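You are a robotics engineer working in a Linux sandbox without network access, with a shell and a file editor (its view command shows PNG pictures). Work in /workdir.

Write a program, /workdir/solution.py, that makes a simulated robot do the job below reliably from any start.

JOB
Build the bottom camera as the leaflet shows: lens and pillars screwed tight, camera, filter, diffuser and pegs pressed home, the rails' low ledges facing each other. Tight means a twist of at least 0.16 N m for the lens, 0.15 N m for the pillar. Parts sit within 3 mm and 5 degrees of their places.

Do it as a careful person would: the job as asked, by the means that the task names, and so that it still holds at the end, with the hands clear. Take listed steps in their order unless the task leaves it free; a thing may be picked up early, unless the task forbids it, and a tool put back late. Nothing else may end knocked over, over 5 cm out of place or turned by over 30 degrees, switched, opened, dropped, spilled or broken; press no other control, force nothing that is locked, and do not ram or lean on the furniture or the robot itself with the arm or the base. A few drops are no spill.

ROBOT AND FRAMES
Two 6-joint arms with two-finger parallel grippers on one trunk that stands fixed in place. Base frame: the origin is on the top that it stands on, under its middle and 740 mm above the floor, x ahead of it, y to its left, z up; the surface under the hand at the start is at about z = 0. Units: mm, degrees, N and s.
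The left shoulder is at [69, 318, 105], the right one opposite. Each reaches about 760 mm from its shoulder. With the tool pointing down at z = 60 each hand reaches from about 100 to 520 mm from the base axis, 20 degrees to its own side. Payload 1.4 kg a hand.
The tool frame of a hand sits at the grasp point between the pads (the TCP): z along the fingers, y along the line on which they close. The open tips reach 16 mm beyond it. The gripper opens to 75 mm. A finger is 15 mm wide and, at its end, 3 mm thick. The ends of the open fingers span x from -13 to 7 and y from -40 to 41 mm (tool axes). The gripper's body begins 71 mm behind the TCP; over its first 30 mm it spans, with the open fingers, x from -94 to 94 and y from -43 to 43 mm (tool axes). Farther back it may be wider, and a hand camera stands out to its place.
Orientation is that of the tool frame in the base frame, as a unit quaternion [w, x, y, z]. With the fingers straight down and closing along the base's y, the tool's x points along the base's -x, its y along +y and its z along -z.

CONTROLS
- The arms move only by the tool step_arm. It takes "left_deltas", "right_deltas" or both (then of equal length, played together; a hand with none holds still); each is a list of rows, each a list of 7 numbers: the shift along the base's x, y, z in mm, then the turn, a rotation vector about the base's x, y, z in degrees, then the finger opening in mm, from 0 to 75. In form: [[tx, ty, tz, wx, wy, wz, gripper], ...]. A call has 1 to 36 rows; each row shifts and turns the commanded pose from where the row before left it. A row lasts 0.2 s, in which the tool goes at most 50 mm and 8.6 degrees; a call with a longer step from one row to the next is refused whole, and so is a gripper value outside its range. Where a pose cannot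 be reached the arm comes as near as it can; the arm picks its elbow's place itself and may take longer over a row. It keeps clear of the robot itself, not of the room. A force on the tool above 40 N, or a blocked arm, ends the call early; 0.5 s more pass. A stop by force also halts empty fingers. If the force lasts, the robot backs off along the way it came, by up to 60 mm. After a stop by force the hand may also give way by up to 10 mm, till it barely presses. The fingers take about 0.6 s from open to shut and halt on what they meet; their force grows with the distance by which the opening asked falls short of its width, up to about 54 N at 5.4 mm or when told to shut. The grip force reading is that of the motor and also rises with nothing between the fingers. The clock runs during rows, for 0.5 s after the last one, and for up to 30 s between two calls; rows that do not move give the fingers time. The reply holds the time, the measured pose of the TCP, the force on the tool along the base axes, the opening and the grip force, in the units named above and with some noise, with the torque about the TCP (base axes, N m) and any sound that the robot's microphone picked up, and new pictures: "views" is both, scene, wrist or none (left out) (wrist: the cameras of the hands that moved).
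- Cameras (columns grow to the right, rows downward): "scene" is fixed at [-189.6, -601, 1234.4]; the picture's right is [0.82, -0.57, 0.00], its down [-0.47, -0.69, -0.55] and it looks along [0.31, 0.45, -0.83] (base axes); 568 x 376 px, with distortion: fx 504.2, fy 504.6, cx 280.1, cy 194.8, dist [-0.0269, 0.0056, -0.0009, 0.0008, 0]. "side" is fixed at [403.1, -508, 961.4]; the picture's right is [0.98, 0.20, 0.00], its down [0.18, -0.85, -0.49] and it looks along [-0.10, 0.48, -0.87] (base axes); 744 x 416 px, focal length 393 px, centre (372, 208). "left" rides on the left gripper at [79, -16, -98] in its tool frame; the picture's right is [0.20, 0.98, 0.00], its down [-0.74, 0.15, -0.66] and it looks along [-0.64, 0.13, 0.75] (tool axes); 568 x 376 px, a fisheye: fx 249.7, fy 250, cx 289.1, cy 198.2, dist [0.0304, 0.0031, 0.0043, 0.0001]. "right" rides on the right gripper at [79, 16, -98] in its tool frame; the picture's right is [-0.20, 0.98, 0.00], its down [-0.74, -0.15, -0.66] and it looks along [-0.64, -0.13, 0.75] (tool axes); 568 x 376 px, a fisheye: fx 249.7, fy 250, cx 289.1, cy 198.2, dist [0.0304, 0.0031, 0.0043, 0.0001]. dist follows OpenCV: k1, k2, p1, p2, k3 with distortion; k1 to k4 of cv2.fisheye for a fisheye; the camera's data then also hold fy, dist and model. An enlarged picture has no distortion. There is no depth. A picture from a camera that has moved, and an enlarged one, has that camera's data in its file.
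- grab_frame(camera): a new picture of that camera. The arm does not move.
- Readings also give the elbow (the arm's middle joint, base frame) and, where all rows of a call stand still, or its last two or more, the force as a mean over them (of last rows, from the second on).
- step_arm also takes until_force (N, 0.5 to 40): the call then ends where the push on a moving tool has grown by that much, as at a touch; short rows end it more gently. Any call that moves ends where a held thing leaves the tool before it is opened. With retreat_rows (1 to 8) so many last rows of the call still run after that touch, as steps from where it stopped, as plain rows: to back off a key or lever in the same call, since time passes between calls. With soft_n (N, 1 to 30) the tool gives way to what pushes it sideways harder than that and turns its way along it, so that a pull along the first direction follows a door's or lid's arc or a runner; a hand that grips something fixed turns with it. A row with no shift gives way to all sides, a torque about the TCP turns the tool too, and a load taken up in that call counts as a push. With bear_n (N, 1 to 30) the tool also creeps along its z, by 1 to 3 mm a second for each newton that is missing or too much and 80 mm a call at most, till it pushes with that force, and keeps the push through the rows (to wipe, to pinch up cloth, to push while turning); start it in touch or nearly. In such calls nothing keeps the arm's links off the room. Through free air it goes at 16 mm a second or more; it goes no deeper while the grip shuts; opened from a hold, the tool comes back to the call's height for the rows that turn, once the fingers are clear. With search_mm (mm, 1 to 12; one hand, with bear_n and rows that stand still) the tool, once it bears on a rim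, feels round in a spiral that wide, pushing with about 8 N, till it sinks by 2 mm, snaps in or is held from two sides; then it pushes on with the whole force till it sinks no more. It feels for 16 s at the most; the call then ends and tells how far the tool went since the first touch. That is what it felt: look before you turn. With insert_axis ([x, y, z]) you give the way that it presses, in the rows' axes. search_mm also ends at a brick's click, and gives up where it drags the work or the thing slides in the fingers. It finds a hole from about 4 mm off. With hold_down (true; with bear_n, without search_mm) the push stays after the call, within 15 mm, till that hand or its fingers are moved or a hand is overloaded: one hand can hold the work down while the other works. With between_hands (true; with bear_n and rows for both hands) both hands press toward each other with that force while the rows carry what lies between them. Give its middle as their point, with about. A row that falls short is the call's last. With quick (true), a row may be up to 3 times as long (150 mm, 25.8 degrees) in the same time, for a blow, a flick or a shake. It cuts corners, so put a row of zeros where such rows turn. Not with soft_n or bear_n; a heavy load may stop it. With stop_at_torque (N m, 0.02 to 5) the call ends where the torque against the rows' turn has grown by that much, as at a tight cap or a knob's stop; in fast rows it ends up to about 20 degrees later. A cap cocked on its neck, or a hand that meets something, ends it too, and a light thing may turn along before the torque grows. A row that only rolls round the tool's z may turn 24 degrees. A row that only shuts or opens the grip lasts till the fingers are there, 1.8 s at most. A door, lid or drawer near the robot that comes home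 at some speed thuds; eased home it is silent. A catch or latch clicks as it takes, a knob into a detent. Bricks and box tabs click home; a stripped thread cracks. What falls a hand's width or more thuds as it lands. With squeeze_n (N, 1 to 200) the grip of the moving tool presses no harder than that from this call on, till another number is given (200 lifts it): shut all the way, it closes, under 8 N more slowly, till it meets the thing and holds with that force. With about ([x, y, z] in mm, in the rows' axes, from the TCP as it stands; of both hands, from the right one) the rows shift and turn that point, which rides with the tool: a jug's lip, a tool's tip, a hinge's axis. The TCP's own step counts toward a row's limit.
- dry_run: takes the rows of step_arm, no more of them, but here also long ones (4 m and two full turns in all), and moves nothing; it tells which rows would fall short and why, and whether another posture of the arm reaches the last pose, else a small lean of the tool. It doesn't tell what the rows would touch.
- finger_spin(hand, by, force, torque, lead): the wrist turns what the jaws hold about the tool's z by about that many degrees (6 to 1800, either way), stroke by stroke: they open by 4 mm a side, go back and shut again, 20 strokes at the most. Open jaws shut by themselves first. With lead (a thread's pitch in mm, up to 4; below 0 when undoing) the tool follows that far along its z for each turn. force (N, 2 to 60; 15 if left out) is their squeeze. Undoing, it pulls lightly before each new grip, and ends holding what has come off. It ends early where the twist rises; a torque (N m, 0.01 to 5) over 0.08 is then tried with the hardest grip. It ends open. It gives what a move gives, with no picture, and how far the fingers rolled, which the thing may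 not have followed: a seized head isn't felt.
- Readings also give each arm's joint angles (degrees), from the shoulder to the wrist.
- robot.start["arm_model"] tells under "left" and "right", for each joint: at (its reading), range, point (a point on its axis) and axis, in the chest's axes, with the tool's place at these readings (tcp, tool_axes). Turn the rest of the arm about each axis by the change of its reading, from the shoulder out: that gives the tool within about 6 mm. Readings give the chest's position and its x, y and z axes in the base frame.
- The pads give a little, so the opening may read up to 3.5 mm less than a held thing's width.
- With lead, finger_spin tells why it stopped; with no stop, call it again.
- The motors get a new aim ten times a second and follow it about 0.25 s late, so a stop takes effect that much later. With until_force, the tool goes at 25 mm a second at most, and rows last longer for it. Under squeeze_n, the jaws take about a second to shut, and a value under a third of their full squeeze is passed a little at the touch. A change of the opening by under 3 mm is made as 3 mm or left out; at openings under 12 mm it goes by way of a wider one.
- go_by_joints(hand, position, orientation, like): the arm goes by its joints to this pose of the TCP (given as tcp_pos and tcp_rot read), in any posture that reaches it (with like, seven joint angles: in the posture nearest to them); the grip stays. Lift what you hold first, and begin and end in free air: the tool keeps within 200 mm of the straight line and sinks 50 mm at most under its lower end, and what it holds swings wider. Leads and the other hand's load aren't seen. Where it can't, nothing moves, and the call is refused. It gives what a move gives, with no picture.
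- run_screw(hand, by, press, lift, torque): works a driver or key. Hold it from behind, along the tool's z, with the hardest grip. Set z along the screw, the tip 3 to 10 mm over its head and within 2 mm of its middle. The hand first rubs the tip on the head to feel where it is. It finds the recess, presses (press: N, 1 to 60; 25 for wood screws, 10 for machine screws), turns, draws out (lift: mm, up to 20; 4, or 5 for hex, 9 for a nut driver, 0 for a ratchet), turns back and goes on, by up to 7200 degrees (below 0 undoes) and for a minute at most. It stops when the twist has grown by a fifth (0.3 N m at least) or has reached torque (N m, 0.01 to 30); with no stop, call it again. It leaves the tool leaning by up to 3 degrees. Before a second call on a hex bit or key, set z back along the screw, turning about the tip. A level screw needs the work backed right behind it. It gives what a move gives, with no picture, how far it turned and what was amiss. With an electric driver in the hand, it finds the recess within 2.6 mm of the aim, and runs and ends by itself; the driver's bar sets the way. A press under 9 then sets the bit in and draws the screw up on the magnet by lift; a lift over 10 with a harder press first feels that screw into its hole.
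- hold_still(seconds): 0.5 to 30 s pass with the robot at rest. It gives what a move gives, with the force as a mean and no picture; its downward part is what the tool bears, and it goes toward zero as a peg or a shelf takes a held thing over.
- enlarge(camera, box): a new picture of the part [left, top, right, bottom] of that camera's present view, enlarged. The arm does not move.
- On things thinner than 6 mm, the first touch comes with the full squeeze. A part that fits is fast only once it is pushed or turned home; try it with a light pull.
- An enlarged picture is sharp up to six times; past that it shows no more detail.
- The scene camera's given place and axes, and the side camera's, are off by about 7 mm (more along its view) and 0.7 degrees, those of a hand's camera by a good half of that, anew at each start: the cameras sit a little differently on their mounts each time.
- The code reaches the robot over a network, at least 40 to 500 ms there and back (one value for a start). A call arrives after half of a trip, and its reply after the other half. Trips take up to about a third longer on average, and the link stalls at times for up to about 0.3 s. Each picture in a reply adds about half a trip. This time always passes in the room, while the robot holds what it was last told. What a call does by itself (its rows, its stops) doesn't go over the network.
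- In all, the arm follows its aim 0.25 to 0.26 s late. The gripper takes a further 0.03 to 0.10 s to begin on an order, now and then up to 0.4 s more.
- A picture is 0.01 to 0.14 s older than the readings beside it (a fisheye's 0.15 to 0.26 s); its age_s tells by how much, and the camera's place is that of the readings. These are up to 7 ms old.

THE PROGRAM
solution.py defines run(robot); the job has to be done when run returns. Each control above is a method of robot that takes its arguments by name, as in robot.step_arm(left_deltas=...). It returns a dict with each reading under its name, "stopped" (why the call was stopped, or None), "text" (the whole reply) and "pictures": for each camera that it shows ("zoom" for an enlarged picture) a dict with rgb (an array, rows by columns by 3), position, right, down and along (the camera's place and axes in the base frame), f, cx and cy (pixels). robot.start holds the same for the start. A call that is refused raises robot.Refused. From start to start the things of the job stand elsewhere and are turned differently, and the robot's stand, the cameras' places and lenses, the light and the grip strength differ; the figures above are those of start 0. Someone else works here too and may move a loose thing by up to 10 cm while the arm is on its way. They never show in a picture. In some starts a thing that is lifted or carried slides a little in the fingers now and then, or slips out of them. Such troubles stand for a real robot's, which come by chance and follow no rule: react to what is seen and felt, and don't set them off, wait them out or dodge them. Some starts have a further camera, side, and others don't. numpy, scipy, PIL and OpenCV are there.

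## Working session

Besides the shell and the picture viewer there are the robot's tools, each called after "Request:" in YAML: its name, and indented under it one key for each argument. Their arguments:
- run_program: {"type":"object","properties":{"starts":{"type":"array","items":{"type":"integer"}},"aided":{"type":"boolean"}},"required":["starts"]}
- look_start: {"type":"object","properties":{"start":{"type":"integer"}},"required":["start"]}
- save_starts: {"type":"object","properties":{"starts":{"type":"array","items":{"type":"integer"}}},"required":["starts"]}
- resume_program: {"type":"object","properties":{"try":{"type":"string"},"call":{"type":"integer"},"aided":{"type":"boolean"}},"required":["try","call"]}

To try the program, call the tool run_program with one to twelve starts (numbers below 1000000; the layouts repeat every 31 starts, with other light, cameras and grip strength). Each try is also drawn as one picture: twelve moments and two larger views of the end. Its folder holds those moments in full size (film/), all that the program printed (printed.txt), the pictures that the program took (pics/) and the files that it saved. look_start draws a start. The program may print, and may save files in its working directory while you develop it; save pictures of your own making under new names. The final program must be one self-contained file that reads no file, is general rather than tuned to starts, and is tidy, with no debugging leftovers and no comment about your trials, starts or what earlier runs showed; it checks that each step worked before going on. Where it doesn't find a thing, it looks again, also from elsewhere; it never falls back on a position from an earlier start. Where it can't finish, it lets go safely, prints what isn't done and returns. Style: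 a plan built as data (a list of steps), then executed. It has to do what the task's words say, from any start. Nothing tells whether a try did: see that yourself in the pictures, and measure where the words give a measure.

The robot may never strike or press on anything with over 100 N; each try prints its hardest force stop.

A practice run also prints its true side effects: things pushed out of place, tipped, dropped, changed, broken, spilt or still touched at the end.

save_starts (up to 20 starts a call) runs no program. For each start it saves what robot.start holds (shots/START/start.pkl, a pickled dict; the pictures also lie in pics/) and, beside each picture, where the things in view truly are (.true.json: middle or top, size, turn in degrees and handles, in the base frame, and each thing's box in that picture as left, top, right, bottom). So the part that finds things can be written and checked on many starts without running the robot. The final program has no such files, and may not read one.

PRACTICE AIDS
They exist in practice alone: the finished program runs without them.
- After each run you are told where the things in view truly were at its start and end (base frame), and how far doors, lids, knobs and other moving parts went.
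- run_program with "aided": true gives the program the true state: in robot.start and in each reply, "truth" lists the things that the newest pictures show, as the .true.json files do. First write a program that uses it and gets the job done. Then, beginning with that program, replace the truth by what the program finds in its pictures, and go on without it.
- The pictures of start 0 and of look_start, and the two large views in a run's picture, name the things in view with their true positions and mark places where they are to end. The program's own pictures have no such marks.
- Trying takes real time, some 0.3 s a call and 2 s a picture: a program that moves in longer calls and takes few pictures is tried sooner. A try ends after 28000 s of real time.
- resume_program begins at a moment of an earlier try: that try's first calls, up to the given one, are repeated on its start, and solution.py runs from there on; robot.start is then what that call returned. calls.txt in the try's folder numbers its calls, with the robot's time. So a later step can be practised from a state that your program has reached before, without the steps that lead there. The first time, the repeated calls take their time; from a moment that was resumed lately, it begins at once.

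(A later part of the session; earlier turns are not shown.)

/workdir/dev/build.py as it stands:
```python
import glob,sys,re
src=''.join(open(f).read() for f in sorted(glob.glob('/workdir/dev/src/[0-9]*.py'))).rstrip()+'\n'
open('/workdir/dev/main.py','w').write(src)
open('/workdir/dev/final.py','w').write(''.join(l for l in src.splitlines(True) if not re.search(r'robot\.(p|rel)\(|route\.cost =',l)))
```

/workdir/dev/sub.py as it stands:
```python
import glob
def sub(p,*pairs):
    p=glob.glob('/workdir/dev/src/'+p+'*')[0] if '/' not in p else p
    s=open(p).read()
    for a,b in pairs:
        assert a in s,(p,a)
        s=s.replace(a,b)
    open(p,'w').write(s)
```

```bash
cd /workdir/dev; cat src/70_route* src/75_find*
```

```text
# ---------------------------------------------------------------- routes

LIFT = 25       # how high a part is raised before it is carried off
PLAY = 13       # how much wider than a part the fingers open


def clear_of(T, share=1):
    """Where an open hand waits before it takes a grasp T, or a share of the way there."""
    return raised(T @ pose(-28 * share * EZ), 17 * share)


def opening_for(grasp, turn):
    return grasp.width + PLAY + lean(turn)


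def hold_costs(arm, kind, grasps, T, obstacles, skew=pose()):
    """How awkward it is to hold a part at T, for each grasp and turn; infinite if impossible."""
    tools = T @ kind.turns @ skew @ np.array([grasp.tool for grasp in grasps])[:, None]
    angles = arm.solve(np.array([tools, clear_of(tools, 0.35), clear_of(tools), raised(tools, LIFT)]))
    slack = arm.linkage.slack(angles[[0, 3]]).min(0)
    costs = np.where(slack > 3, (15 - slack).clip(0) / 6 + (angles[0, ..., 4] / 45) ** 2, np.inf)
    costs += np.array([[grasp.cost] for grasp in grasps]) + 8 * np.abs(tools[..., 2, 1])
    costs += lean(skew) / 4 + (lean(skew) / 15) ** 3
    costs += 2 * np.exp(-(norm(np.nan_to_num(angles[0, :, :, None]) - arm.shunned, axis=-1) / 25) ** 2).sum(-1)
    fit = np.isfinite(costs)
    if fit.any():
        gaps = arm.gaps(angles[:3, fit].reshape(-1, 6), obstacles, opening_for(grasps[0], skew))
        near, far = np.reshape(gaps, (2, 3, -1)).min(1)
        room = np.minimum(near - 1, (far - 6) / 2)
        costs[fit] += np.where((near > -1) & (far > 3), (5 - room).clip(0) / 3 - 6 * room.clip(None, 0), np.inf)
    return costs


def best_hold(cell, part, grasps):
    """The least cost at which a part can be held where it is, with the arm and the grasp for it."""
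    holds = [(costs.min(), arm, grasp) for arm in cell.arms for grasp, costs in zip(
        grasps, hold_costs(arm, part.kind, grasps, part.pose, cell.obstacles(arm, [part], alone=True)))]
    return min(holds, key=lambda hold: hold[0])


def easiest_turn(cell, arm, part, grasp, T, leeway=skews(0)):
    """Of the turns that leave a part at T looking the same, or nearly, the best one for a grasp."""
    obstacles = cell.obstacles(arm, [part], alone=True)
    costs = np.concatenate([hold_costs(arm, part.kind, [grasp], T, obstacles, skew)[0] for skew in leeway])
    if not np.isfinite(costs.min()):
        raise Trouble(f"the {part.kind.name} can't be held there")
    turns = np.vstack([part.kind.turns @ skew for skew in leeway])
    tools = T @ turns @ grasp.tool
    rolling = np.nan_to_num(np.abs(arm.solve(tools)[:, 5] - arm.angles[5]))
    sights = np.linspace(T[:3, 3] + 12 * EZ, (tools @ arm.camera_place.value)[:, :3, 3], 14, axis=1)[:, 1:-1]
    return turns[np.argmin(costs + rolling / 200 + 1.5 * (obstacles.gaps(sights, np.zeros(12)) < 2))]


def stopovers(cell, part, obstacles, count, also=()):
    """Random poses in which a part can rest on the free table."""
    rests, balls = [*part.kind.rests[part.kind is PLATE:], *also], part.shape.balls()
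    places = pose(RANDOM.uniform((60, -520, 0), (500, 520, 0), (2000, 3))) \
        @ turned(EZ, RANDOM.uniform(0, 360, 2000)) @ np.array(rests)[RANDOM.integers(len(rests), size=2000)]
    free = obstacles.gaps(apply(places, balls[:, :3]), balls[:, 3], floor=-99) > 22
    around = balls[RANDOM.integers(len(balls), size=100), :3] + RANDOM.uniform(-35, 35, (100, 3))
    free &= cell.bench.is_bare(apply(places, around)).mean(1) > 0.97
    return list(places[free][:count])


def route(cell, part, goal, leeway=skews(0)):
    """The cheapest legs (arm, grasp, pose) that bring a part to its goal."""
    obstacles = {arm: cell.obstacles(arm, [part], alone=True) for arm in cell.arms}
    grasps = [*part.kind.grasps, *(arm.grasp for arm in cell.arms if arm.held is part)]
    holds = list(itertools.product(cell.arms, grasps))

    def costs_at(T, skews=skews(0)):
        costs = [[hold_costs(arm, part.kind, grasps, T, obstacles[arm], skew) for skew in skews] for arm in cell.arms]
        return np.min(costs, (1, 3)).ravel()

    places, table = [], np.zeros((0, len(holds)))
    if isinstance(part.parent, Arm):
        first = np.array([0 if arm.held is part and arm.grasp is grasp else np.inf for arm, grasp in holds])
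    else:
        first = costs_at(part.pose, part.kind.skews)
    last = 2 * costs_at(goal, leeway) + [0 if grasp.mounts else np.inf for _, grasp in holds]
    for count, good_enough in ((0, 7), (40, 14), (80, 20), (160, np.inf)):
        more = stopovers(cell, part, obstacles[cell.arms[0]], count)
        places, table = places + more, np.vstack([table, *map(costs_at, more)])
        reached, legs = first.copy(), [[] for _ in holds]
        for _ in range(2 if places else 0):
            arrivals = reached + table
            departures = arrivals.min(1)[:, None] + table + 5
            before = list(legs)
            for hold in np.flatnonzero(departures.min(0) < reached):
                place = departures[:, hold].argmin()
                came_by = arrivals[place].argmin()
                reached[hold], legs[hold] = departures[place, hold], before[came_by] + [(*holds[came_by], places[place])]
        best = (reached + last).argmin()
        if (reached + last)[best] < good_enough:
            route.cost = (reached + last)[best]
            return legs[best] + [(*holds[best], goal)]
    raise Trouble(f"no way to bring the {part.kind.name} to its place")


# ---------------------------------------------------------------- finding things

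LEVELS = (0, 0, 7, 14, 30, 60, 100, 130)    # heights at which a fallen part is sought


@dataclass(eq=False)
class Sighting:
    kind: Kind
    pose: np.ndarray
    sigma: tuple
    merit: float    # from 0 to 1: how well it agrees with the pictures

    @property
    def middle(self):
        return apply(self.pose, self.kind.shape.centroid())


class Scan:
    """A whole picture, of a hand's camera or the scene's, in which things are sought by colour and edges.

    A pixel's tints are its brightness, red less green and blue less green, as logarithms, and
    taken against those of the table, which cancels the light and the camera's colour cast."""

    def __init__(self, cell, arm=None, sought=None):
        self.cell, self.arm = cell, arm
        self.view = arm.picture() if arm else View(cell.robot.start["pictures"]["scene"])
        self.camera = arm.camera_place.pose if arm else self.view.read_pose
        grid = np.moveaxis(np.mgrid[:self.view.size[1]:4, :self.view.size[0]:4][::-1], 0, -1)
        self.rays = self.view.rays(grid.reshape(-1, 2))
        self.shown = self.uncovered([sought])
        logs = np.log(cv2.GaussianBlur(self.view.rgb.astype(np.float32), (0, 0), 0.8) + 15)
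        tints = logs @ np.float32([(1 / 3, 1, 0), (1 / 3, -1, -1), (1 / 3, 0, 1)])
        sample = tints[::4, ::4].reshape(-1, 3)[self.shown & self.level(0)[1]]
        if len(sample) < 50:
            raise Trouble("the table is out of sight")
        sample = sample[np.abs(sample[:, 0] - np.median(sample[:, 0])) < 0.4]
        greenest = sample[sample[:, 1:].sum(1) <= np.percentile(sample[:, 1:].sum(1), 30)]
        self.tints = tints - np.median(greenest, axis=0)
        self.open = cv2.resize(np.float32(self.shown.reshape(grid.shape[:2])), tuple(self.view.size))
        if sought:
            unlike = [part for part in cell.parts if not part.kind.resembles(sought.kind)]
            unexplained = np.float32(self.uncovered([sought, *unlike]).reshape(grid.shape[:2]))
            self.traces = self.mask(sought.kind.colour, cv2.resize(unexplained, tuple(self.view.size)))

    def uncovered(self, without):
        """At which of every fourth pixel no known thing is seen, but for the parts named."""
        shown = self.rays[:, 2] > 0.5
        if self.arm:
            shown &= ~self.cell.hidden(self.arm, apply(inv(self.camera), self.level(0)[0]), without, 3)
        return shown

    def level(self, height):
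        """Where every fourth pixel's ray meets a level, and which of these are near and over the table."""
        depth = (self.camera[2, 3] - height) / np.maximum(-self.rays @ self.camera[2, :3], 0.05)
        points = apply(self.camera, self.rays * depth[:, None])
        near = depth < 680 if self.arm else norm(points - 250 * EX, axis=1) < 400
        return points, near & self.cell.bench.is_on(points)

    def mask(self, colour, where=None):
        mask = np.float32(cv2.inRange(self.tints, *map(np.float32, colour)) > 0)
        return cv2.GaussianBlur(mask, (0, 0), 1.2) * (self.open if where is None else where)

    def sample(self, maps, points):
        uv = self.view.pixels(apply(inv(self.camera), points)).clip(-9, 9999)
        return cv2.remap(maps, uv.astype(np.float32), None, cv2.INTER_LINEAR)

    def patches(self, kind, rest):
        """Poses at rest in which a kind's colour fills its shape, with bare table round it."""
        middle, inside, around = kind.probes(rest)
        size, extent = kind.shape.bounds()[1], np.ptp(apply(rest, kind.shape.scatter()), axis=0)
        maps = np.dstack([self.mask(kind.colour), self.mask(BARE), self.open])
        points, good = self.level(middle[2] + inside[:, 2].mean())
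        good &= maps[::4, ::4, 0].ravel() > 0.4

        def poses(places):
            return pose(places * (1, 1, 0) + middle * EZ, places * EZ)

        def scores(places):
            within, beside = (self.sample(maps, apply(poses(places), each)).mean(1) for each in (inside, around))
            within, beside = (each / each[:, 2:].clip(0.7) for each in (within, beside))
            return within[:, 0] * beside[:, 1] - beside[:, 0] / 2

        if not good.any():
            return []
        yaws = RANDOM.uniform(-180, 180, 1200)
        offsets = apply(turned(EZ, yaws), RANDOM.choice(inside, (1200, 1)))[:, 0]
        places = np.c_[(RANDOM.choice(points[good], 1200) - offsets)[:, :2], yaws]
        for width in (1, 0.6, 0.3, 0.15, 0):
            values, peaks = scores(places), []
            while len(peaks) < 5 and values.max() > 0.16 - 0.1 * width:
                peaks.append((values.max(), places[values.argmax()]))
                apart = apply(inv(poses(peaks[-1][1])), places)
                values[(np.abs(apart) < 0.8 * extent + 8)[:, :2].all(1)] = 0
            if not peaks:
                return []
            places = np.array([place for _, place in peaks])
            jitter = RANDOM.normal(size=(90, 1, 3)) * width * (3 + size / 20, 3 + size / 20, 3 + 300 / size)
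            places = np.vstack([places, *(places + jitter)])
        return [(value, poses(place) @ pose(-middle) @ rest) for value, place in peaks if value > 0.4 * peaks[0][0]]

    def find(self, kind):
        """Sightings of a kind that lies on the table as it is laid out."""
        sightings = []
        for value, T in self.patches(kind, kind.rests[0]):
            quality, T, _ = max((self.cell.try_out(self.arm, self.view, kind, each, loosely(kind))
                                 for each in kind.either_way(T)), key=lambda tried: tried[0])
            if quality > 0.3:
                sightings.append(Sighting(kind, T, loosely(kind), quality * np.sqrt(value)))
        return sightings


def seek(cell, scans, part, rest):
    """Sightings of a lost part that lies about as at rest, on anything, from its colour in several scans."""
    kind, things = part.kind, Obstacles(cell.things([part]), cell.bench)
    middle, inside, around = kind.probes(rest)
    balls, size = kind.shape.balls(), kind.shape.bounds()[1]
    balls = balls[np.linspace(0, len(balls) - 1, 40).astype(int)]
    maps = [(scan, np.dstack([scan.traces, np.maximum(scan.open, scan.traces)])) for scan in scans]

    def poses(places):
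        return pose(places[..., :3], places[..., 3:] * (1, 1, 0)) @ turned(EZ, places[..., 5]) @ pose(-middle) @ rest

    def scores(places):
        T = poses(places) @ inv(rest) @ pose(middle)
        within, beside = (sum(scan.sample(both, apply(T, each)).mean(1) for scan, both in maps)
                          for each in (inside, around[:32]))
        gaps = things.gaps(apply(poses(places), balls[:, :3]), balls[:, 3])
        return (within[:, 0] - beside[:, 0] / 2) / (within[:, 1] + 0.4) \
            - (np.abs(gaps) - 2).clip(0) / 40 - norm(places[:, 3:5], axis=1) / 300

    seeds = [points[near & (scan.traces[::4, ::4].ravel() > 0.4)] for scan in scans
             for points, near in (scan.level(middle[2] + level) for level in LEVELS)]
    if not any(map(len, seeds)):
        return []
    places = np.c_[RANDOM.choice(np.vstack(seeds), 4000), np.zeros((4000, 2)), RANDOM.uniform(-180, 180, 4000)]
    for width in (1.5, 1, 1, 0.6, 0.4, 0.2, 0):
        values, peaks = scores(places), []
        for _ in range(2 + int(4 * width)):
            peaks.append((values.max(), places[values.argmax()]))
            values[norm(places[:, :3] - peaks[-1][1][:3], axis=1) < size / 2] = -9
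        places = np.array([place for _, place in peaks])
        jitter = RANDOM.normal(size=(150, 1, 6)) * width * (4 + size / 20, 4 + size / 20, 3, 5, 5, 3 + 300 / size)
        places = np.vstack([places, *(places + jitter * (RANDOM.random((150, 1, 6)) < 0.6))])
    sightings = []
    for value, place in peaks:
        is_flat = abs(place[2] - middle[2]) < 4.5 and norm(place[3:5]) < 9
        if is_flat:
            place[2:5] = middle[2], 0, 0
        if value > 0.3:
            sightings.append(Sighting(kind, poses(place), resting(4 + size / 16, 7) if is_flat else (5, 5, 4, 6, 6, 7), value))
    return sightings


def overviews(cell, side, sought=None):
    """Scans of the whole bench from high above it, with the wrists tipped to one side."""
    for arm in cell.arms:
        for heading in range(120, -31, -30):
            posture = MIRROR[arm.side] * (heading, 105, -82, 0, -42 * side, -90 * side)
            if cell.is_free(arm, posture):
                with suppress(Trouble):
                    cell.make_room(arm)
                    cell.travel(arm, posture)
                    yield Scan(cell, arm, sought)


def depth_in_others(cell, kind, T, sought):
    """How deep a thing at T would lie within the known things."""
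    balls = kind.shape.balls()
    return -Obstacles(cell.things([sought]), cell.bench).gaps(apply(T, balls[:, :3])[None], balls[:, 3], floor=-99)[0]


def likeliest(cell, sightings, sought=None):
    """One sighting for each place, the best supported first, but none inside a known thing."""
    def near(one):
        return [other for other in sightings if other.kind is one.kind and norm(other.middle - one.middle) < 20]

    sightings = sorted(sightings, key=lambda one: -one.merit - 0.1 * sum(other.merit for other in near(one)))
    while sightings:
        best = sightings[0]
        same = near(best)
        sightings = [other for other in sightings if other not in same]
        if depth_in_others(cell, best.kind, best.pose, sought) < 16:
            yield best


def end_evidence(view, kind, fit, flip, hidden):
    """How much a picture speaks for a fit and against the same turned end for end."""
    evidence = fit.evidence(view.fit(kind.shape, fit.pose @ flip, np.eye(6), hidden) or fit, kind.detail)
    if kind.knurl:
        evidence += 8 * (view.stripes(fit.pose, *kind.knurl) - view.stripes(fit.pose @ flip, *kind.knurl))
    return evidence


def confirm(cell, sighting, part=None):
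    """Looks at a sighting from close by; if it is real, the part (or a new one) is put there."""
    kind, ways = sighting.kind, sighting.kind.either_way(sighting.pose)
    best, evidence, flip = 0, 0, inv(ways[0]) @ ways[-1]
    for attempt in range(4):
        arm = cell.visit(sighting.middle, anew=attempt > 0)
        view = arm.picture(apply(sighting.pose, kind.shape.corners() * 1.2))
        cell.observe_rest(arm, view, [part])
        qualities, poses, fits = zip(*(cell.try_out(arm, view, kind, T, sighting.sigma, [part]) for T in ways))
        way = int(np.argmax(qualities))
        if qualities[way] > max(0.45, best - 0.1):
            ways = kind.either_way(poses[way])[::-1 if way else 1]
            evidence += (-1) ** way * end_evidence(view, kind, fits[way], flip,
                                                   lambda points: cell.hidden(arm, points, [part]))
        best = max(best, *qualities)
        cell.robot.p('   CONFIRM', kind.name, sighting.middle, round(sighting.merit, 2), np.array(qualities), round(evidence, 1))
        if best < 0.35 + 0.07 * attempt or best > 0.45 and depth_in_others(cell, kind, ways[0], part) > 8:
            return None
        if best > 0.6 - 0.02 * attempt and (len(ways) == 1 or abs(evidence) > 9):
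            break
    part = part or cell.add(kind, pose(), np.zeros(6))
    part.reset(ways[0 if evidence > 0 else -1], sighting.sigma)
    cell.observe(arm, view, part)
    return part


def find_base(cell):
    """Seeks the base from above, then from close by; gives it with the arm that sees it."""
    for side in (1, -1, 1):
        sightings = []
        for scan in overviews(cell, side):
            sightings += scan.find(BASE)
            if any(sighting.merit > 0.6 for sighting in sightings):
                break
        for sighting in itertools.islice(likeliest(cell, sightings), 4):
            arm = cell.visit(sighting.middle, distance=280)
            for closer in itertools.islice(likeliest(cell, Scan(cell, arm).find(BASE)), 2):
                base = cell.add(BASE, closer.pose, resting(15, 7))
                if cell.observe(arm, arm.picture(base.outline()), base, least_quality=0.55):
                    return arm, base
                cell.parts.remove(base)
    raise Trouble("the base can't be found")


def calibrate_on_base(cell):
    """Finds the base and, by looking at it from several sides, the errors of both arms."""
    first, base = find_base(cell)
    for arm in sorted(cell.arms, key=lambda each: each is not first):
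        cell.make_room(arm)
        for distance in (300, 280, 230, 230, 230):
            posture = cell.vantage(arm, base.middle, distance, anew=True)
            if posture is not None:
                cell.travel(arm, posture)
                cell.look(arm, base)


def survey(cell, stock):
    """Finds the base, the leaflet and as many things of each kind as stock tells."""
    cell.bench.find_top(Scan(cell))
    for arm in cell.arms:
        arm.renew_aim()
        cell.calibrate_hand(arm)
        arm.follow([np.array([arm.angles[0], 105, -82, 0, 0, 0])])
    calibrate_on_base(cell)
    missing = dict(stock)
    for side in (1, -1, 1):
        sightings = []
        for scan in overviews(cell, side):
            cell.bench.note(scan)
            sightings += [sighting for kind in missing for sighting in scan.find(kind)]
        cell.bench.find_leaflet()
        for kind in missing:
            for sighting in itertools.islice(likeliest(cell, [s for s in sightings if s.kind is kind]), 8):
                part = confirm(cell, sighting)
                for place in PEG_PLACES if part and kind is FULL_HOLDER else ():
                    part.kind = HOLDER
                    cell.add(PEG, pose(place), (1, 1, 1.5, 0.3, 0.3, 0), part)
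                missing[kind] -= part is not None
                if not missing[kind]:
                    break
        missing = {kind: count for kind, count in missing.items() if count}
        if not missing:
            cell.wary = False
            return
    raise Trouble("not found: " + ", ".join(kind.name for kind in missing))


def locate(cell, part):
    """Makes sure of where a part is, and seeks it if it is gone."""
    def is_found(more_scans=()):
        scans.extend(more_scans)
        sightings = [sighting for rest in part.kind.rests for sighting in seek(cell, scans, part, rest)]
        return any(confirm(cell, sighting, part) for sighting in sorted(sightings, key=lambda one: -one.merit)[:3])

    cell.wary, scans, seen = True, [], 0
    for anew, distance in ((False, 230), (True, 260), (True, 300)):
        with suppress(Trouble):
            if seen < 2:
                arm = cell.visit(part.middle, anew, distance)
                seen += cell.look(arm, part) > 0.5
                scans.append(Scan(cell, arm, part))
    found = seen == 2 or is_found() or is_found(overviews(cell, 1, part)) or is_found(overviews(cell, -1, part))
    cell.wary = False
    if not found:
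        raise Trouble(f"the {part.kind.name} can't be found")
```

```bash
cd /workdir/dev; cat src/8_hand* src/90_mount*
```

```text
# ---------------------------------------------------------------- handling

def see(cell, arm, part, support=None):
    """Looks at a part, which has to show, and at its seat on a support, which may be hidden."""
    if arm.held and arm.reading("grip_width") < arm.grasp.width - 6:
        raise Trouble(f"the {arm.held.kind.name} has slipped out of the hand")
    if not part.parent and lean(part.pose) > 45:
        part.loosen(resting(0.8, 0.8))
    if not (cell.look(arm, part, support) or cell.look(arm, part, support)):
        raise Trouble(f"the {part.kind.name} is not where it was")
    if arm.held is part:
        slid = norm(twist(pose(-8 * EZ) @ part.value @ arm.grasp.tool @ pose(8 * EZ)))
        if slid > 9:
            arm.grasp = Grasp(inv(part.value), arm.grasp.width, slid / 8, arm.grasp.mounts)
            raise Trouble(f"the {part.kind.name} has slid in the fingers")


def home_in(cell, arm, target, point, watched, tolerance, rise=8, tries=8):
    """Comes down and looks until a point of the tool is at the pose that target() gives."""
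    for attempt in range(tries + 1):
        miss = norm(difference(arm.pose @ pose(point), target() @ pose(point)) * (1, 1, 0.5, 0.3, 0.3, 0.2))
        cell.robot.p('      miss', difference(arm.pose @ pose(point), target() @ pose(point)), 'sag', arm.sag)
        if miss < tolerance * (1 + 0.08 * attempt):
            return
        if attempt < tries:
            arm.come_down(target(), point, rise)
            see(cell, arm, *watched)
    if miss > tolerance + 4:
        raise Trouble("the hand doesn't get to where it is sent")


def approach(cell, arm, part, grasp, turn):
    """Brings the open hand round a part."""
    arm.grasp, tool = grasp, turn @ grasp.tool
    cell.make_room(arm)
    arm.set_grip(opening_for(grasp, turn))
    cell.travel(arm, arm.linkage.within(arm.solve(clear_of(part.pose @ tool))))
    see(cell, arm, part)
    home_in(cell, arm, lambda: clear_of(part.pose @ tool, 0.7), 8 * EZ, [part], 3, rise=4, tries=3)
    home_in(cell, arm, lambda: raised(part.pose @ tool, 0.5), 8 * EZ, [part], 1.5, rise=6, tries=4)


def shut(arm, part, grasp, squeeze=Arm.FULL_SQUEEZE):
    if not -5 < arm.set_grip(0, squeeze) - grasp.width < 5:
        raise Trouble(f"the {part.kind.name} is not between the fingers")


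def pick(cell, arm, part, grasp):
    turn = easiest_turn(cell, arm, part, grasp, part.pose, part.kind.skews)
    approach(cell, arm, part, grasp, turn)
    shut(arm, part, grasp)
    offset = twist(inv(arm.pose) @ part.pose @ turn @ grasp.tool) * (1, 0, 1, 0, 1, 0)
    part.reset(motion(offset) @ inv(grasp.tool), (1, 0.5, 1, 0.7, 1, 1), arm)
    arm.held = part
    arm.glide(raised(arm.pose, LIFT))
    see(cell, arm, part)


def draw_back(arm):
    """Opens the hand and takes it off what it held, as far as it reaches."""
    arm.set_grip(arm.grasp.width + PLAY)
    arm.sag[:] = 0
    way = arm.solve(np.array([clear_of(arm.pose, share) for share in np.linspace(0, 1, 6)]))
    arm.follow([arm.angles, *way[arm.linkage.slack(way) > -1]], 12)


def set_down(cell, arm, T):
    """Rests the held part on the table."""
    part = arm.held
    T = T @ easiest_turn(cell, arm, part, arm.grasp, T)

    def target(height):
        return raised(T, height) @ inv(part.value)

    cell.make_room(arm)
    cell.travel(arm, arm.solve(target(LIFT)))
    see(cell, arm, part)
    home_in(cell, arm, lambda: target(6), part.value[:3, 3], [part], 2, tries=3)
    arm.glide(target(-1), 4, push=part.kind.weight + 2)
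    T[:2, 3] = part.pose[:2, 3]
    arm.held = None
    part.reset(T, resting(1.5, 2))
    draw_back(arm)
    see(cell, arm, part)


def fetch(cell, part, goal, leeway):
    """Gets a part into a hand that can mount it at goal, and returns that arm."""
    legs = route(cell, part, goal, leeway)
    cell.robot.p('ROUTE', part.kind.name, [(a.side, (part.kind.grasps + [g]).index(g), twist(T).round()) for a, g, T in legs], round(route.cost, 1))
    for arm, grasp, T in legs:
        if arm.held is not part:
            pick(cell, arm, part, grasp)
        if T is goal:
            return arm
        set_down(cell, arm, T)


# ---------------------------------------------------------------- mounting

@dataclass(eq=False)
class Step:
    """One part's place in the assembly, and how it is fixed there."""
    kind: Kind
    on: Kind            # what carries it
    place: np.ndarray   # its final pose on that
    free: float         # from this height above its place on, it touches nothing
    seat: float = 0     # at this height it rests before it is fixed
    fix: object = None
    thread: float = 0   # degrees from the start of its thread to the end
    squeezes: tuple = ()    # grips to run it down, and to tighten it: one that slips past tight
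    leeway: tuple = skews(0)    # how far from straight it may be put on

    def place_for(self, part, support):
        """Of the places that look the same, the one that a part is turned least from."""
        places = self.place @ part.kind.turns
        return places[(inv(support.pose @ places) @ part.pose)[:, 0, 0].argmax()]

    def misfit(self, part, support):
        """How far a part is from its place: to the side, above it, and by the turn."""
        T = inv(support.pose @ self.place_for(part, support)) @ part.pose
        return norm(T[:2, 3]), T[2, 3], lean(T) if part.kind.symmetry == ROUND else norm(twist(T)[3:])

    def is_seated(self, part, support, skew=0):
        aside, above, angle = self.misfit(part, support)
        return aside < 4 and -3 < above < self.seat + 2.5 and angle < 4 + skew

    def note_seated(self, part, support):
        part.reset(raised(self.place_for(part, support), self.seat), (0.4, 0.4, 0.5, 0.4, 0.4, 0.5), support)


# Where a part is tried if it doesn't go into its seat: along the tool's x and y, and turned.
ASIDES = [(0, 0, 0), (0, 0, 0), (2, 0, 0), (-2, 0, 0), (0, 2, 0), (0, -2, 0), (0, 0, 1.3), (0, 0, -1.3),
          *((2.5 * a, 2.5 * b, 0) for a, b in CORNERS), (4.5, 0, 0), (-4.5, 0, 0)]
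STROKE_STEP = 7.5
STROKE_TURNS = turned(EZ, -np.arange(0, 720, STROKE_STEP))
LOOSE, TIGHT = 0.13, 0.29   # twists read at the wrist, whose own friction adds about 0.08 N m


def see_assembly(cell, arm, part):
    """Looks at a mounted part, or else at what is under it, and tells whether any of them shows."""
    return part and (cell.look(arm, part) or see_assembly(cell, arm, part.parent))


def lower_in(cell, arm, step, support):
    """Lowers the held part into its seat; where it doesn't sink, tries a little to the side."""
    part = arm.held
    turn = easiest_turn(cell, arm, part, arm.grasp, support.pose @ step.place, step.leeway)

    def target(height, aside=ASIDES[0]):
        T = raised(support.pose @ step.place @ turned(EZ, aside[2]) @ turn, height) @ inv(part.value)
        return pose(aside[0] * np.cross(EZ, T[:3, 1]) + aside[1] * T[:3, 1]) @ T

    def hover():
        cell.make_room(arm)
        cell.travel(arm, arm.solve(target(step.free + 18)))

    hover()
    if not see_assembly(cell, arm, support):
        locate(cell, cell.the(BASE))
        hover()
    see(cell, arm, part, support)
    for aside in ASIDES:
        home_in(cell, arm, lambda: target(step.free + 6, aside), part.value[:3, 3], [part, support], 0.8)
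        cell.robot.rel(part, support.pose @ step.place @ turn, 'hover')
        arm.glide(target(step.seat, aside), 3, rest=0)
        arm.glide(target(step.seat, aside), 3, push=part.kind.weight + 3)
        part.loosen((0.7, 0.2, 0.7, 0.5, 1, 0.5))
        see(cell, arm, part, support)
        cell.robot.rel(part, support.pose @ step.place @ turn, 'down')
        # A peg sinks too little to see whether it is in its hole, so it stays in the hand until it snaps.
        if step.is_seated(part, support, lean(turn)) and (part.kind is not PEG or bear_down(cell, arm, step.seat)):
            step.note_seated(part, support)
            arm.held = None
            return
        arm.glide(target(step.free + 7, aside), 4)
    raise Trouble(f"the {part.kind.name} doesn't go into its seat")


def ease_open(arm):
    """Lets go of a fixed part without ever pulling at it; a light pull undoes a press fit."""
    arm.follow([arm.angles], 8, rest=0, push=3)
    arm.set_grip(arm.grasp.width + PLAY)


def bear_down(cell, arm, way, forces=(10, 16, 22, 27, 31, 34)):
    """Pushes ever harder until a snap is heard, and tells whether it was.

    Then it eases off, straight up but for the way that the part has sunk."""
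    posture, sunk, loose = arm.angles.copy(), arm.solve(raised(arm.pose, -way)), cell.loose
    if not loose:
        return True
    for force in forces:
        arm.follow([posture], 5, push=force)
        arm.robot.p('   PUSH', force, arm.reading('force'), arm.pose[:3, 3], cell.loose)
        if cell.loose < loose:
            break
    arm.follow([sunk], 5, push=min(force - 5, 12))
    arm.robot.p('   EASED', arm.reading('force'), arm.pose[:3, 3], cell.loose)
    return cell.loose < loose


def press_top(cell, arm, part):
    """Presses on a part with the fingertips; the open hand is round the part before, and over it after."""
    height, opening = part.kind.top
    around = inv(part.pose) @ arm.pose
    tips = around.copy()
    tips[:3, 3] = height * EZ - tips[:3, :3] @ (1, 0, 14)
    arm.glide(raised(part.pose @ pose((0, 0, tips[2, 3] - around[2, 3])) @ around, 10), 8)
    arm.set_grip(opening)
    see(cell, arm, part)
    home_in(cell, arm, lambda: raised(part.pose @ tips, 7), 14 * EZ, [part], 1.2, rise=6, tries=4)
    arm.glide(part.pose @ tips, 3)
    bear_down(cell, arm, 0, (16, 24, 31, 36, 40))
    arm.glide(raised(part.pose @ tips, 8), 6)


def press(cell, arm, part, step):
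    """Presses a part home in the grip, and if it doesn't snap so, on its top where that is free."""
    snapped = bear_down(cell, arm, part.value[2, 3] - step.place[2, 3])
    arm.set_grip(arm.grasp.width + PLAY)
    part.value[2, 3] = step.place[2, 3]
    is_covered = any(other.parent and other.middle[2] > part.middle[2] for other in cell.parts)
    if not snapped and part.kind.top and not is_covered:
        press_top(cell, arm, part)


def arcs(cell, arm, part, grasp):
    """The unbroken runs of clockwise turns through which a hand can keep a grasp, with their worth."""
    angles = arm.solve(part.pose @ STROKE_TURNS @ grasp.tool)
    slack = arm.linkage.slack(angles)
    near, far = arm.gaps(np.nan_to_num(angles), cell.obstacles(arm, [part], alone=True), grasp.width + PLAY)
    for worth, good in ((1, (slack > 5) & (near > 3) & (far > 8)), (0.6, (slack > 3) & (near > 2) & (far > 3))):
        for run in np.split(np.arange(len(good)), np.flatnonzero(np.diff(good)) + 1):
            if good[run[0]] and len(run) > 2:
                yield worth * (len(run) - 1) * (1 if grasp.mounts else 0.6) * 0.8 ** grasp.cost, run


def sweep(arm, part, start, end, **options):
    """Takes the hand round a part's axis, from one of the STROKE_TURNS to another."""
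    turns = STROKE_TURNS[np.linspace(start, end, abs(end - start) + 1).round().astype(int)]
    arm.follow(arm.solve(part.pose @ turns @ arm.grasp.tool), 45, **options)


def screw(cell, arm, part, step):
    """Turns a part home, stroke by stroke, with a grip that slips once it is tight."""
    ease_open(arm)
    choices = [(worth * (1 + 0.15 * (hand is arm) + 0.1 * (grasp is arm.grasp)), hand, grasp, arc)
               for hand in cell.arms for grasp in part.kind.grasps if lean(grasp.tool) > 115
               for worth, arc in arcs(cell, hand, part, grasp)]
    if not choices:
        raise Trouble(f"the {part.kind.name} can't be turned")
    _, hand, grasp, arc = max(choices, key=lambda choice: choice[0])
    cell.robot.p('   ARC', hand.side, round(180 - lean(grasp.tool)), len(arc))
    first, middle, (light, firm), to_go = arc[0], arc[len(arc) // 2], step.squeezes, step.thread
    if hand is arm and grasp is arm.grasp:
        at = arc[norm(arm.solve(part.pose @ STROKE_TURNS[arc] @ grasp.tool) - arm.angles, axis=1).argmin()]
    else:
        draw_back(arm)
        arm, at = hand, middle
        approach(cell, arm, part, grasp, STROKE_TURNS[at])
    felt = 0
    while to_go > -700:
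        testing = to_go <= 0 or felt > TIGHT
        start = max(first, middle - 4) if testing else first
        sweep(arm, part, at, start, rest=1)
        see(cell, arm, part, part.parent)
        home_in(cell, arm, lambda: part.pose @ STROKE_TURNS[start] @ grasp.tool, 8 * EZ,
                [part, part.parent], 1.5, rise=5, tries=3)
        cell.robot.p('   ', to_go, cell.robot.tr(part), cell.robot.tr(part.parent))
        at = min(arc[-1], start + (8 if testing else max(int(to_go / STROKE_STEP) + 2, 8)))
        shut(arm, part, grasp, firm if testing else light)
        sweep(arm, part, start, at, rest=3, push=8 if testing else 4, gently=True)
        felt = arm.reading("wrist_torque")[2]
        arm.robot.p('   STROKE', at - start, felt, arm.reading('force'), cell.loose)
        ease_open(arm)
        to_go -= (at - start) * STROKE_STEP
        if (testing or to_go <= 0) and felt > TIGHT:
            part.value[2, 3] = step.place[2, 3]
            return arm
        if testing and felt > LOOSE:
            firm = min(1.2 * firm, 55)
        part.value[2, 3] = step.place[2, 3] + step.seat * max(0, to_go / step.thread)
        part.loosen((0, 0, 0.5, 0, 0, 0))
    raise Trouble(f"the {part.kind.name} doesn't get tight")


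def mount(cell, step, part, support):
    """Brings a part to its seat, or takes hold of it there, fixes it, and looks at the result."""
    if part.parent not in cell.arms and step.is_seated(part, support):
        if part.parent is not support:
            step.note_seated(part, support)
        if not step.fix:
            return
        _, arm, grasp = best_hold(cell, part, [grasp for grasp in part.kind.grasps if grasp.mounts])
        approach(cell, arm, part, grasp, easiest_turn(cell, arm, part, grasp, part.pose))
        shut(arm, part, grasp)
    else:
        arm = fetch(cell, part, support.pose @ step.place, step.leeway)
        lower_in(cell, arm, step, support)
    if step.fix:
        arm = step.fix(cell, arm, part, step) or arm
    draw_back(arm)
    part.loosen((1, 1, 1.5, 1, 1, 1))
    see(cell, arm, part, support)
    cell.robot.rel(part, support.pose @ step.place, 'END')
    aside, above, angle = step.misfit(part, support)
    if np.hypot(aside, above) > 3 or angle > 4:
        raise Trouble(f"the {part.kind.name} doesn't sit in its place")


def recover(cell):
    """Brings the hands into free air after a trouble; a hand keeps what it still holds."""
    for arm in cell.arms:
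        if arm.grasp:
            arm.grasp.cost += 0.5
            arm.shunned = np.vstack([arm.shunned, arm.angles])
        if arm.held and arm.set_grip(0) < arm.grasp.width - 6:
            part, arm.held = arm.held, None
            part.reset(pose(part.middle * (1, 1, 0)) @ part.kind.rests[0], resting(1, 1))
        with suppress(Trouble, cell.robot.Refused):
            if arm.held and arm.pose[2, 3] < 200:
                arm.glide(raised(arm.pose, 15))
            elif arm.grasp and arm.pose[2, 3] < 200:
                ease_open(arm)
                draw_back(arm)
        arm.grasp = arm.held and arm.grasp
        arm.renew_aim()


def persist(cell, step, part, attempts):
    """Mounts a part, trying again after a trouble, and tells whether that worked."""
    for attempt in range(attempts):
        try:
            if attempt and not isinstance(part.parent, Arm):
                locate(cell, part)
            mount(cell, step, part, cell.the(step.on))
            return True
        except (Trouble, cell.robot.Refused) as trouble:
            print(f"{step.kind.name}: {trouble}")
            cell.robot.p('TROUBLE', trouble)
            recover(cell)
    return False


def carry_out(cell, step, mounted):
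    """Does a step with a part that is not yet mounted, then presses again whatever has come loose."""
    part = min((part for part in cell.parts if part.kind is step.kind and part not in mounted),
               key=lambda part: best_hold(cell, part, part.kind.grasps)[0])
    cell.loose += step.fix is press
    if not persist(cell, step, part, ATTEMPTS):
        raise Trouble(f"giving up on the {step.kind.name}")
    mounted[part] = step
    for suspect in 2 * list(reversed(mounted)):
        if cell.loose and mounted[suspect].fix is press:
            persist(cell, mounted[suspect], suspect, 2)
    if cell.loose:
        print(f"After the {step.kind.name}, a press fit was not heard to snap home; it may be loose.")
        cell.loose = 0


def let_go(cell):
    """Sets down what a hand still holds, and takes both hands clear of the work."""
    for arm in cell.arms:
        places = stopovers(cell, arm.held, cell.obstacles(arm), 60, also=[pose()]) if arm.held else []
        for T in places:
            with suppress(Trouble):
                if arm.held:
                    set_down(cell, arm, T)
        cell.park(arm)


# ---------------------------------------------------------------- the job

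ATTEMPTS = 12
STOCK = {PLATE: 1, FULL_HOLDER: 1, LIGHT: 1, DIFFUSER: 1, RAIL: 2, CAMERA: 1, FILTER: 1, LENS: 1, PILLAR: 4}
PLAN = [
    Step(CAMERA, BASE, pose((0, 0, 14)), 9.5, 1.2, press),
    Step(LENS, CAMERA, pose((0, 0, 41)), 4, 3.3, screw, 1440, (9, 25)),
    Step(FILTER, LENS, pose((0, 0, 40)), 8, 1.2, press),
    *(Step(PILLAR, BASE, pose((72 * a, 54 * b, 14)), 12, 5, screw, 1440, (32, 32)) for a, b in CORNERS),
    Step(PLATE, BASE, pose((0, 0, 94)), 13),
    Step(LIGHT, PLATE, pose((0, 0, 6)), 10),
    Step(DIFFUSER, LIGHT, pose((0, 0, 22)), 6, 1.2, press),
    *(Step(PEG, PLATE, pose((64 * a, 28 * b, -2)), 8, 4.5, press) for a, b in CORNERS),
    *(Step(RAIL, PLATE, turned(EZ, side) @ pose((0, 28, 56)), 9, leeway=RAIL.skews) for side in (0, 180)),
]


def run(robot):
    cell, mounted = Cell(robot), {}
    try:
        survey(cell, STOCK)
        for step in PLAN:
            carry_out(cell, step, mounted)
    except (Trouble, robot.Refused) as trouble:
        print(f"Stopped: {trouble}. Not mounted:", ", ".join(step.kind.name for step in PLAN[len(mounted):]))
        with suppress(Trouble, robot.Refused):
            recover(cell)
    with suppress(Trouble, robot.Refused):
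        let_go(cell)
```

```bash
cd /workdir/dev; cp -r src src_pre_f2; cat > f2.py <<'EOF'
from sub import sub
sub('4_arm',
('''        (-85, 48, -59), (-44, 48, -59), (-4, 48, -59), (-5, 36, 10), (-40, 30, -35), (81, 19, -119), (67, 19, -144))])
''','''        (-85, 48, -59), (-44, 48, -59), (-4, 48, -59), (-5, 36, 10), (-40, 30, -35), (81, 19, -119), (67, 19, -144))])
    FOOT_MARGINS = np.tile((25, 25, 25, 16, 22, 39, 39), 2)
'''),
('''        to_feet = [norm((np.abs(hand - self.foot * (1, side, 1)) - (31, 100, 51)).clip(0), axis=-1) - margin
                   for side, margin in ((1, 23), (-1, 38))]
''','''        to_feet = [norm((np.abs(hand - foot) - (31, 100, 51)).clip(0), axis=-1) - self.FOOT_MARGINS
                   for foot in (self.foot, self.foot * (1, -1, 1))]
'''))
EOF
python f2.py; python build.py; cat t2.py; time python t2.py 6 10 2>&1 | tail -70
```

```text
from sv import *
import time
class FR:
    Refused=KeyError
    def p(s,*a): pass
def world(s):
    d=pickle.load(open(f'/workdir/shots/{s}/start.pkl','rb')); R=FR(); R.start=d; cell=Cell(R); T=alltruth(s); B=cell.bench; B.find_top(Scan(cell))
    for t in T:
        K=KINDS[t['name']]; P=truepose(t)
        cell.add(K,P,resting(1,1))
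    B.leaflet=B.pose@pose((-200,0,0)); cell.wary=False; B.bare=B.is_on(B.GRID)
    return cell
if __name__=='__main__':
  for s in map(int,sys.argv[1:]):
    cell=world(s); done=[]; out=[]; t0=time.process_time()
    for step in PLAN:
        sup=part(cell,step.on.name); c=[p for p in cell.parts if p.kind is step.kind and p not in done]
        if not c: continue
        p=min(c,key=lambda part: min(hold_costs(arm, part.kind, part.kind.grasps, part.pose, cell.obstacles(arm, [part], alone=True)).min() for arm in cell.arms))
        done.append(p)
        try: legs=route(cell,p,sup.pose@step.place,step.leeway); o='%d:%.0f'%(len(legs),route.cost)
        except Trouble: 
            ob={a:cell.obstacles(a,[p],alone=True) for a in cell.arms}
            o='FAIL(%s%s)'%tuple('+-'[not any(np.isfinite(hold_costs(a,p.kind,p.kind.grasps,T,ob[a],k)[[bool(m) or g.mounts for g in p.kind.grasps]]).any() for a in cell.arms for k in K)] for T,m,K in ((p.pose,1,p.kind.skews),(sup.pose@step.place,0,step.leeway)))
        p.reset(step.place,resting(1,1),sup)
        if step.thread: o+='a%d/%d'%max([(w,7.5*len(a)-7.5,180-lean(g.tool)) for h in cell.arms for g in p.kind.grasps if lean(g.tool)>115 for w,a in arcs(cell,h,p,g)],default=(0,0,0))[1:]
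        out.append(step.kind.name[:3]+o)
    print(s,round(time.process_time()-t0),*out,flush=True)
6 25 cam1:4 len2:10a232/0 fil1:2 pil2:9a232/0 pil2:9a232/0 pil3:14a232/0 pil2:9a240/0 pla1:1 rin1:3 dif2:10 peg1:3 peg1:3 peg1:2 rai2:17 rai1:18
10 17 cam1:0 len2:12a232/0 fil2:9 pil2:12a232/0 pil2:9a240/0 pil2:10a240/0 pil2:10a232/0 pla1:1 rin1:3 dif2:10 peg1:4 peg1:3 peg1:3 rai1:12 rai1:15
real	0m44.765s
user	0m43.724s
sys	0m1.036s
```

```bash
cd /workdir/dev; cat dbg.py; cat build.py; cat L.sh
```

```text
import sys,os,time,pickle; sys.path.insert(0,'/workdir/dev'); sys.path.insert(0,'/workdir')
os.environ['OMP_NUM_THREADS']=os.environ['OPENBLAS_NUM_THREADS']='1'
import main
from main import *
cv2.setNumThreads(1)
np.set_printoptions(precision=2,suppress=True,linewidth=200)
KINDS={'camera base':BASE,'camera':CAMERA,'lens':LENS,'lens filter':FILTER,'pillar':PILLAR,'brass peg':PEG,'carrier plate':PLATE,'ring light':LIGHT,'diffuser ring':DIFFUSER,'board rail':RAIL}
def truepose(t):
    R=turned(EZ,t['yaw'])@turned(EY,90 if t['tilt']>45 else 0); return pose(np.array(t['centre'])-R[:3,2]*t['size'][2]/2)@R
class Log:
    def __init__(s,robot):
        s.robot=robot; s.start=robot.start; s.Refused=robot.Refused; s.last=robot.start; s.n=0; s.truth=robot.start.get('truth'); s.f=open('log.txt','w'); s.g=open('texts.txt','w'); s.pic=0; s.t0=time.time(); s.wall=4200; s.troubles=99
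    def p(s,*a):
        print('[%d %.0f]'%(s.n,s.last['t']),*a,file=s.f,flush=True)
        if isinstance(a[0],str) and a[0]=='TROUBLE':
            s.troubles-=1
            if s.troubles<=0: raise SystemExit
    def tr(s,p): return terr(None,s,p).split(' est')[0]
    def rel(s,p,goal,tag=''): s.p('   REL',tag,twist(inv(goal)@p.pose),s.tr(p))
    def __getattr__(s,n):
        def f(**k):
            if time.time()-s.t0>s.wall: s.p('WALL LIMIT'); raise SystemExit
            r=getattr(s.robot,n)(**k); s.n+=1
            if 'left_tcp_pos' in r: s.last=r
            if r.get('truth'): s.truth=r['truth']
            x=[l for l in r['text'].split('\n') if not re.match(r"stops so far|(left|right)(_(tcp|force|mean|wrist|grip|grasp|joint|elbow)| joints allow)|chest|t:|truth|picture",l) and l.strip()]
            if n in('enlarge','grab_frame'): x=[]
            print(s.n,n,{a:((len(b),np.sum(b,0)[:6].round(1).tolist()) if 'deltas' in a else b) for a,b in k.items() if a!='box'},x,*[(h[0],r[h+'_joint angles'],r[h+'_force'],r[h+'_wrist_torque'],r[h+'_grip_width']) for h in ('left','right') if h+'_force' in r and (h+'_deltas' in k or k.get('hand')==h)],file=s.g,flush=True)
            if x: s.p('   TEXT',n,' | '.join(x)[:400])
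            return r
        return f
def overlay(cell,arm,view,parts):
    im=np.ascontiguousarray((255*(view.rgb[:,:,::-1]/255)**.75).astype(np.uint8))
    for part in parts:
        T=inv(arm.camera_place.pose)@part.pose; P,_=part.shape.edges(inv(T)[:3,3],view.focal[0]); X=apply(T,P); X=X[view.shows(X)]
        if len(X) and not isinstance(part.shape,Fingers): X=X[~cell.hidden(arm,X,[part])]
        for u in view.pixels(X): cv2.circle(im,tuple((u*16).astype(int)),18,(0,0,255) if part.parent is not arm else (255,0,255),-1,cv2.LINE_AA,4)
    return im
def hook(R):
    os.makedirs('ov',exist_ok=True)
    obs,fit0=Cell.observe,View.fit
    def fit(s,*a,**k): R.fit=fit0(s,*a,**k); return R.fit
    def observe(s,arm,view,part,*a,**k):
        before=inv(arm.camera_place.pose)@part.pose; t0=time.process_time()
        r=obs(s,arm,view,part,*a,**k); f=R.fit
        if f: R.p('     obs',part.kind.name,'OK ' if r else 'BAD','q%.2f v%.1f s%.0f'%(f.quality,f.share,f.surprise),difference(arm.camera_place.pose@f.pose,arm.camera_place.pose@before),'%.2fs'%(time.process_time()-t0))
        view.__dict__.setdefault('seen',[]).append(part)
        cv2.imwrite('ov/%04d.jpg'%R.n,overlay(s,arm,view,view.seen),[1,85])
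        return r
    Cell.observe=observe; View.fit=fit
def terr(cell,R,part):
    T=[t for t in R.truth or [] if KINDS.get(t['name']) is part.kind]
    if not T: return 'no truth'
    c=apply(part.pose,EZ*T[0]['size'][2]/2); t=min(T,key=lambda t:norm(c-t['centre']))
    I=lambda v:np.array(v,int).tolist()
    return f"{part.kind.name} {I(t['centre'])} yaw {I(t['yaw'])} tilt {t['tilt']} z {I(t['foot_top_z'])} est {c.round(1)} lean {lean(part.pose):.1f}"
def save(cell,R,name):
    for o in [cell]+cell.arms: o.robot=None
    pickle.dump((cell,R.n),open(f'{name}.pkl','wb'))
    for o in [cell]+cell.arms: o.robot=R
    R.p('CHECKPOINT',name)
def load(R,path):
    cell,R.n=pickle.load(open('/workdir/runs/'+path,'rb'))
    for o in [cell]+cell.arms: o.robot=R
    K={k.name:k for k in [*KINDS.values(),HOLDER]}
    for p in cell.parts: p.kind=K[p.kind.name]
    cell.__dict__.setdefault('loose',0)
    for a in cell.arms: a.cell=cell; a.__dict__.setdefault('shunned',np.zeros((0,6)))
    return cell
def part(cell,kind,k=0): return [p for p in cell.parts if p.kind.name==kind][k]
def resync(cell,R,p):
    T=[t for t in R.truth if KINDS.get(t['name']) is p.kind]
    t=min(T,key=lambda t:norm(p.middle-t['centre'])); p.reset(truepose(t),resting(1,1))
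def rel(cell,R,p,goal):
    R.p('   REL',p.kind.name,twist(inv(goal)@p.pose),'|',terr(cell,R,p).split(' est')[0])
def st(R,a,tag=''):
    R.p('   ST',tag,'pos',a.pose[:3,3],'aim-read',difference(a.aim,a.read_pose()),'F',a.reading('force'),'T',a.reading('wrist_torque'),'w',a.reading('grip_width'),a.reading('grasp_force'))
def bring(cell,R,p,goal):
    t=time.process_time(); legs=route(cell,p,goal()); R.p('ROUTE',[(a.side,n,twist(T).round()) for a,n,T in legs],round(route.cost,1),round(time.process_time()-t,1))
    for a,n,T in legs[:-1]:
        pick(cell,a,p,n); R.p(terr(cell,R,p), twist(p.value@p.kind.grasps[n].tool))
        set_down(cell,a,n,T); R.p(terr(cell,R,p))
    a,n,_=legs[-1]
    pick(cell,a,p,n); R.p(terr(cell,R,p), twist(p.value@p.kind.grasps[n].tool))
    turn=easiest_turn(cell,a,p,n,goal()); return a,n,turn,lambda h: raised(goal()@turn,h)@inv(p.value)
def report(cell,R):
    import lay; cwd=os.getcwd(); s=int(cwd.split('start')[-1])%31; os.chdir('/workdir'); T=lay.things(s); os.chdir(cwd)
    R.p('BENCH',twist(cell.bench.pose),'leaflet',cell.bench.leaflet is not None and twist(inv(cell.bench.pose)@cell.bench.leaflet)); o=[]
    for p in cell.parts:
        C=[t for t in T if KINDS.get(t['name']) is p.kind]
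        if not C: o.append(f'{p.kind.name} {p.middle.round()}'); continue
        c=apply(p.pose,EZ*C[0]['size'][2]/2); t=min(C,key=lambda t:norm(c-t['centre'])); yaw=np.degrees(np.arctan2(p.pose[1,0],p.pose[0,0]))
        o.append(f"{p.kind.name} {norm(c-t['centre']):.0f}"+(f" y{(yaw-t['yaw']+90)%360-90:.0f}" if p.kind is RAIL else ''))
    R.p('STOCK','; '.join(o))
def go(robot,resume=None,steps=None,stop=99,wall=4200,troubles=6):
    R=Log(robot); R.wall=wall; R.troubles=troubles; hook(R); t0=time.process_time(); sv0,co0=main.survey,main.carry_out
    if resume:
        cell=load(R,resume+'.pkl'); mounted=[cell.parts[i] for i in cell.mounted]
        for a in cell.arms: a.grasp=None
        main.Cell=lambda robot: cell; main.survey=lambda *a: None
    else:
        def survey(cell,stock):
            try: sv0(cell,stock)
            finally: report(cell,R)
            cell.mounted=[]; save(cell,R,'c0')
        main.survey=survey; mounted=[]
    def carry_out(cell,step,done):
        i=len(done)
        if i<len(mounted): done[mounted[i]]=step; return
        if i>=stop: raise SystemExit
        co0(cell,step,done); cell.mounted=[cell.parts.index(q) for q in done]; save(cell,R,'c%d'%(i+1))
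    main.carry_out=carry_out
    try: main.run(R)
    except SystemExit: pass
    except Exception: import traceback; R.p('CRASH',traceback.format_exc()); print('CRASH')
    R.p('FINISHED cpu',round(time.process_time()-t0))
def goal_of(cell,kind,k=0):
    step=[s for s in PLAN if s.kind is kind][k%sum(s.kind is kind for s in PLAN)]
    return (part(cell,'base').pose if step.on is BASE else goal_of(cell,step.on)[0])@step.place,step
def drops(robot,kinds,wall=1500,resume=None):
    R=Log(robot); R.wall=wall; hook(R); rng=np.random.default_rng(int(os.getcwd().split('start')[-1]))
    try:
        if resume: cell=load(R,resume+'.pkl')
        else:
            cell=Cell(R)
            try: survey(cell,STOCK)
            finally: report(cell,R)
            cell.mounted=[]; save(cell,R,'c0')
        count={}
        for kind in kinds:
            k=count[kind]=count.get(kind,-1)+1; P=[p for p in cell.parts if p.kind is kind]; p=P[k%len(P)]; goal,step=goal_of(cell,kind,k)
            for attempt in range(3):
              try:
                if attempt: recover(cell); locate(cell,p)
                a,g,T=route(cell,p,goal,step.leeway)[0]; pick(cell,a,p,g)
                T=T@easiest_turn(cell,a,p,g,T,step.leeway); way=cell.path(a,a.solve(raised(T,30)@inv(p.value)))
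                share=rng.choice([0,.25,.25,.5,1]); mid=a.angles+share*(way[0]-a.angles)
                if share: a.follow([mid],35,rest=0)
                R.p('DROP',kind.name,share,p.middle); a.set_grip(g.width+7); break
              except (Trouble,R.Refused) as e: R.p('TROUBLE0',e)
            for attempt in range(3):
              try:
                recover(cell)
                if not isinstance(p.parent,Arm): locate(cell,p)
                R.p('FOUND',terr(cell,R,p)); save(cell,R,'d%d'%R.n)
                a,g,T=route(cell,p,goal,step.leeway)[0]
                if a.held is not p: pick(cell,a,p,g)
                R.p('PICKED',terr(cell,R,p),'zdot %.2f'%p.pose[2,2])
                for T in stopovers(cell,p,cell.obstacles(a,[p],alone=True),60,also=[pose()]*(kind in (RAIL,PLATE))):
                    if np.isfinite(hold_costs(a,kind,[a.grasp],T,cell.obstacles(a,[p],alone=True)).min()): set_down(cell,a,T); break
                R.p('DONE',kind.name,a.held); break
              except (Trouble,R.Refused) as e:
                R.p('TROUBLE1',e,[(t['centre'],t['tilt']) for t in R.truth if KINDS.get(t['name']) is kind])
                if 'be found' in str(e): break
            for a in cell.arms:
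                if a.held: a.set_grip(75); cell.parts.remove(a.held); a.held=None
    except SystemExit: pass
    except Exception: import traceback; R.p('CRASH',traceback.format_exc()); print('CRASH')
    R.p('FINISHED')
import glob,sys,re
src=''.join(open(f).read() for f in sorted(glob.glob('/workdir/dev/src/[0-9]*.py'))).rstrip()+'\n'
open('/workdir/dev/main.py','w').write(src)
open('/workdir/dev/final.py','w').write(''.join(l for l in src.splitlines(True) if not re.search(r'robot\.(p|rel)\(|route\.cost =',l)))
#!/bin/bash
# usage: L.sh [run dir glob] ; prints the log without successful observations
d=$(ls -d /workdir/runs/${1:-*} | tail -1)
grep -vE "obs [a-z ]* OK" $d/log.txt | cut -c1-${2:-200}; cat $d/printed.txt | tail -12
```

```bash
cd /workdir; cat solution.py; cd dev; python -c "import final; print('ok')"
```

```text
import sys; sys.path.insert(0,'/workdir/dev')
from dbg import *
def run(robot): go(robot,wall=7500,troubles=8)
ok
```

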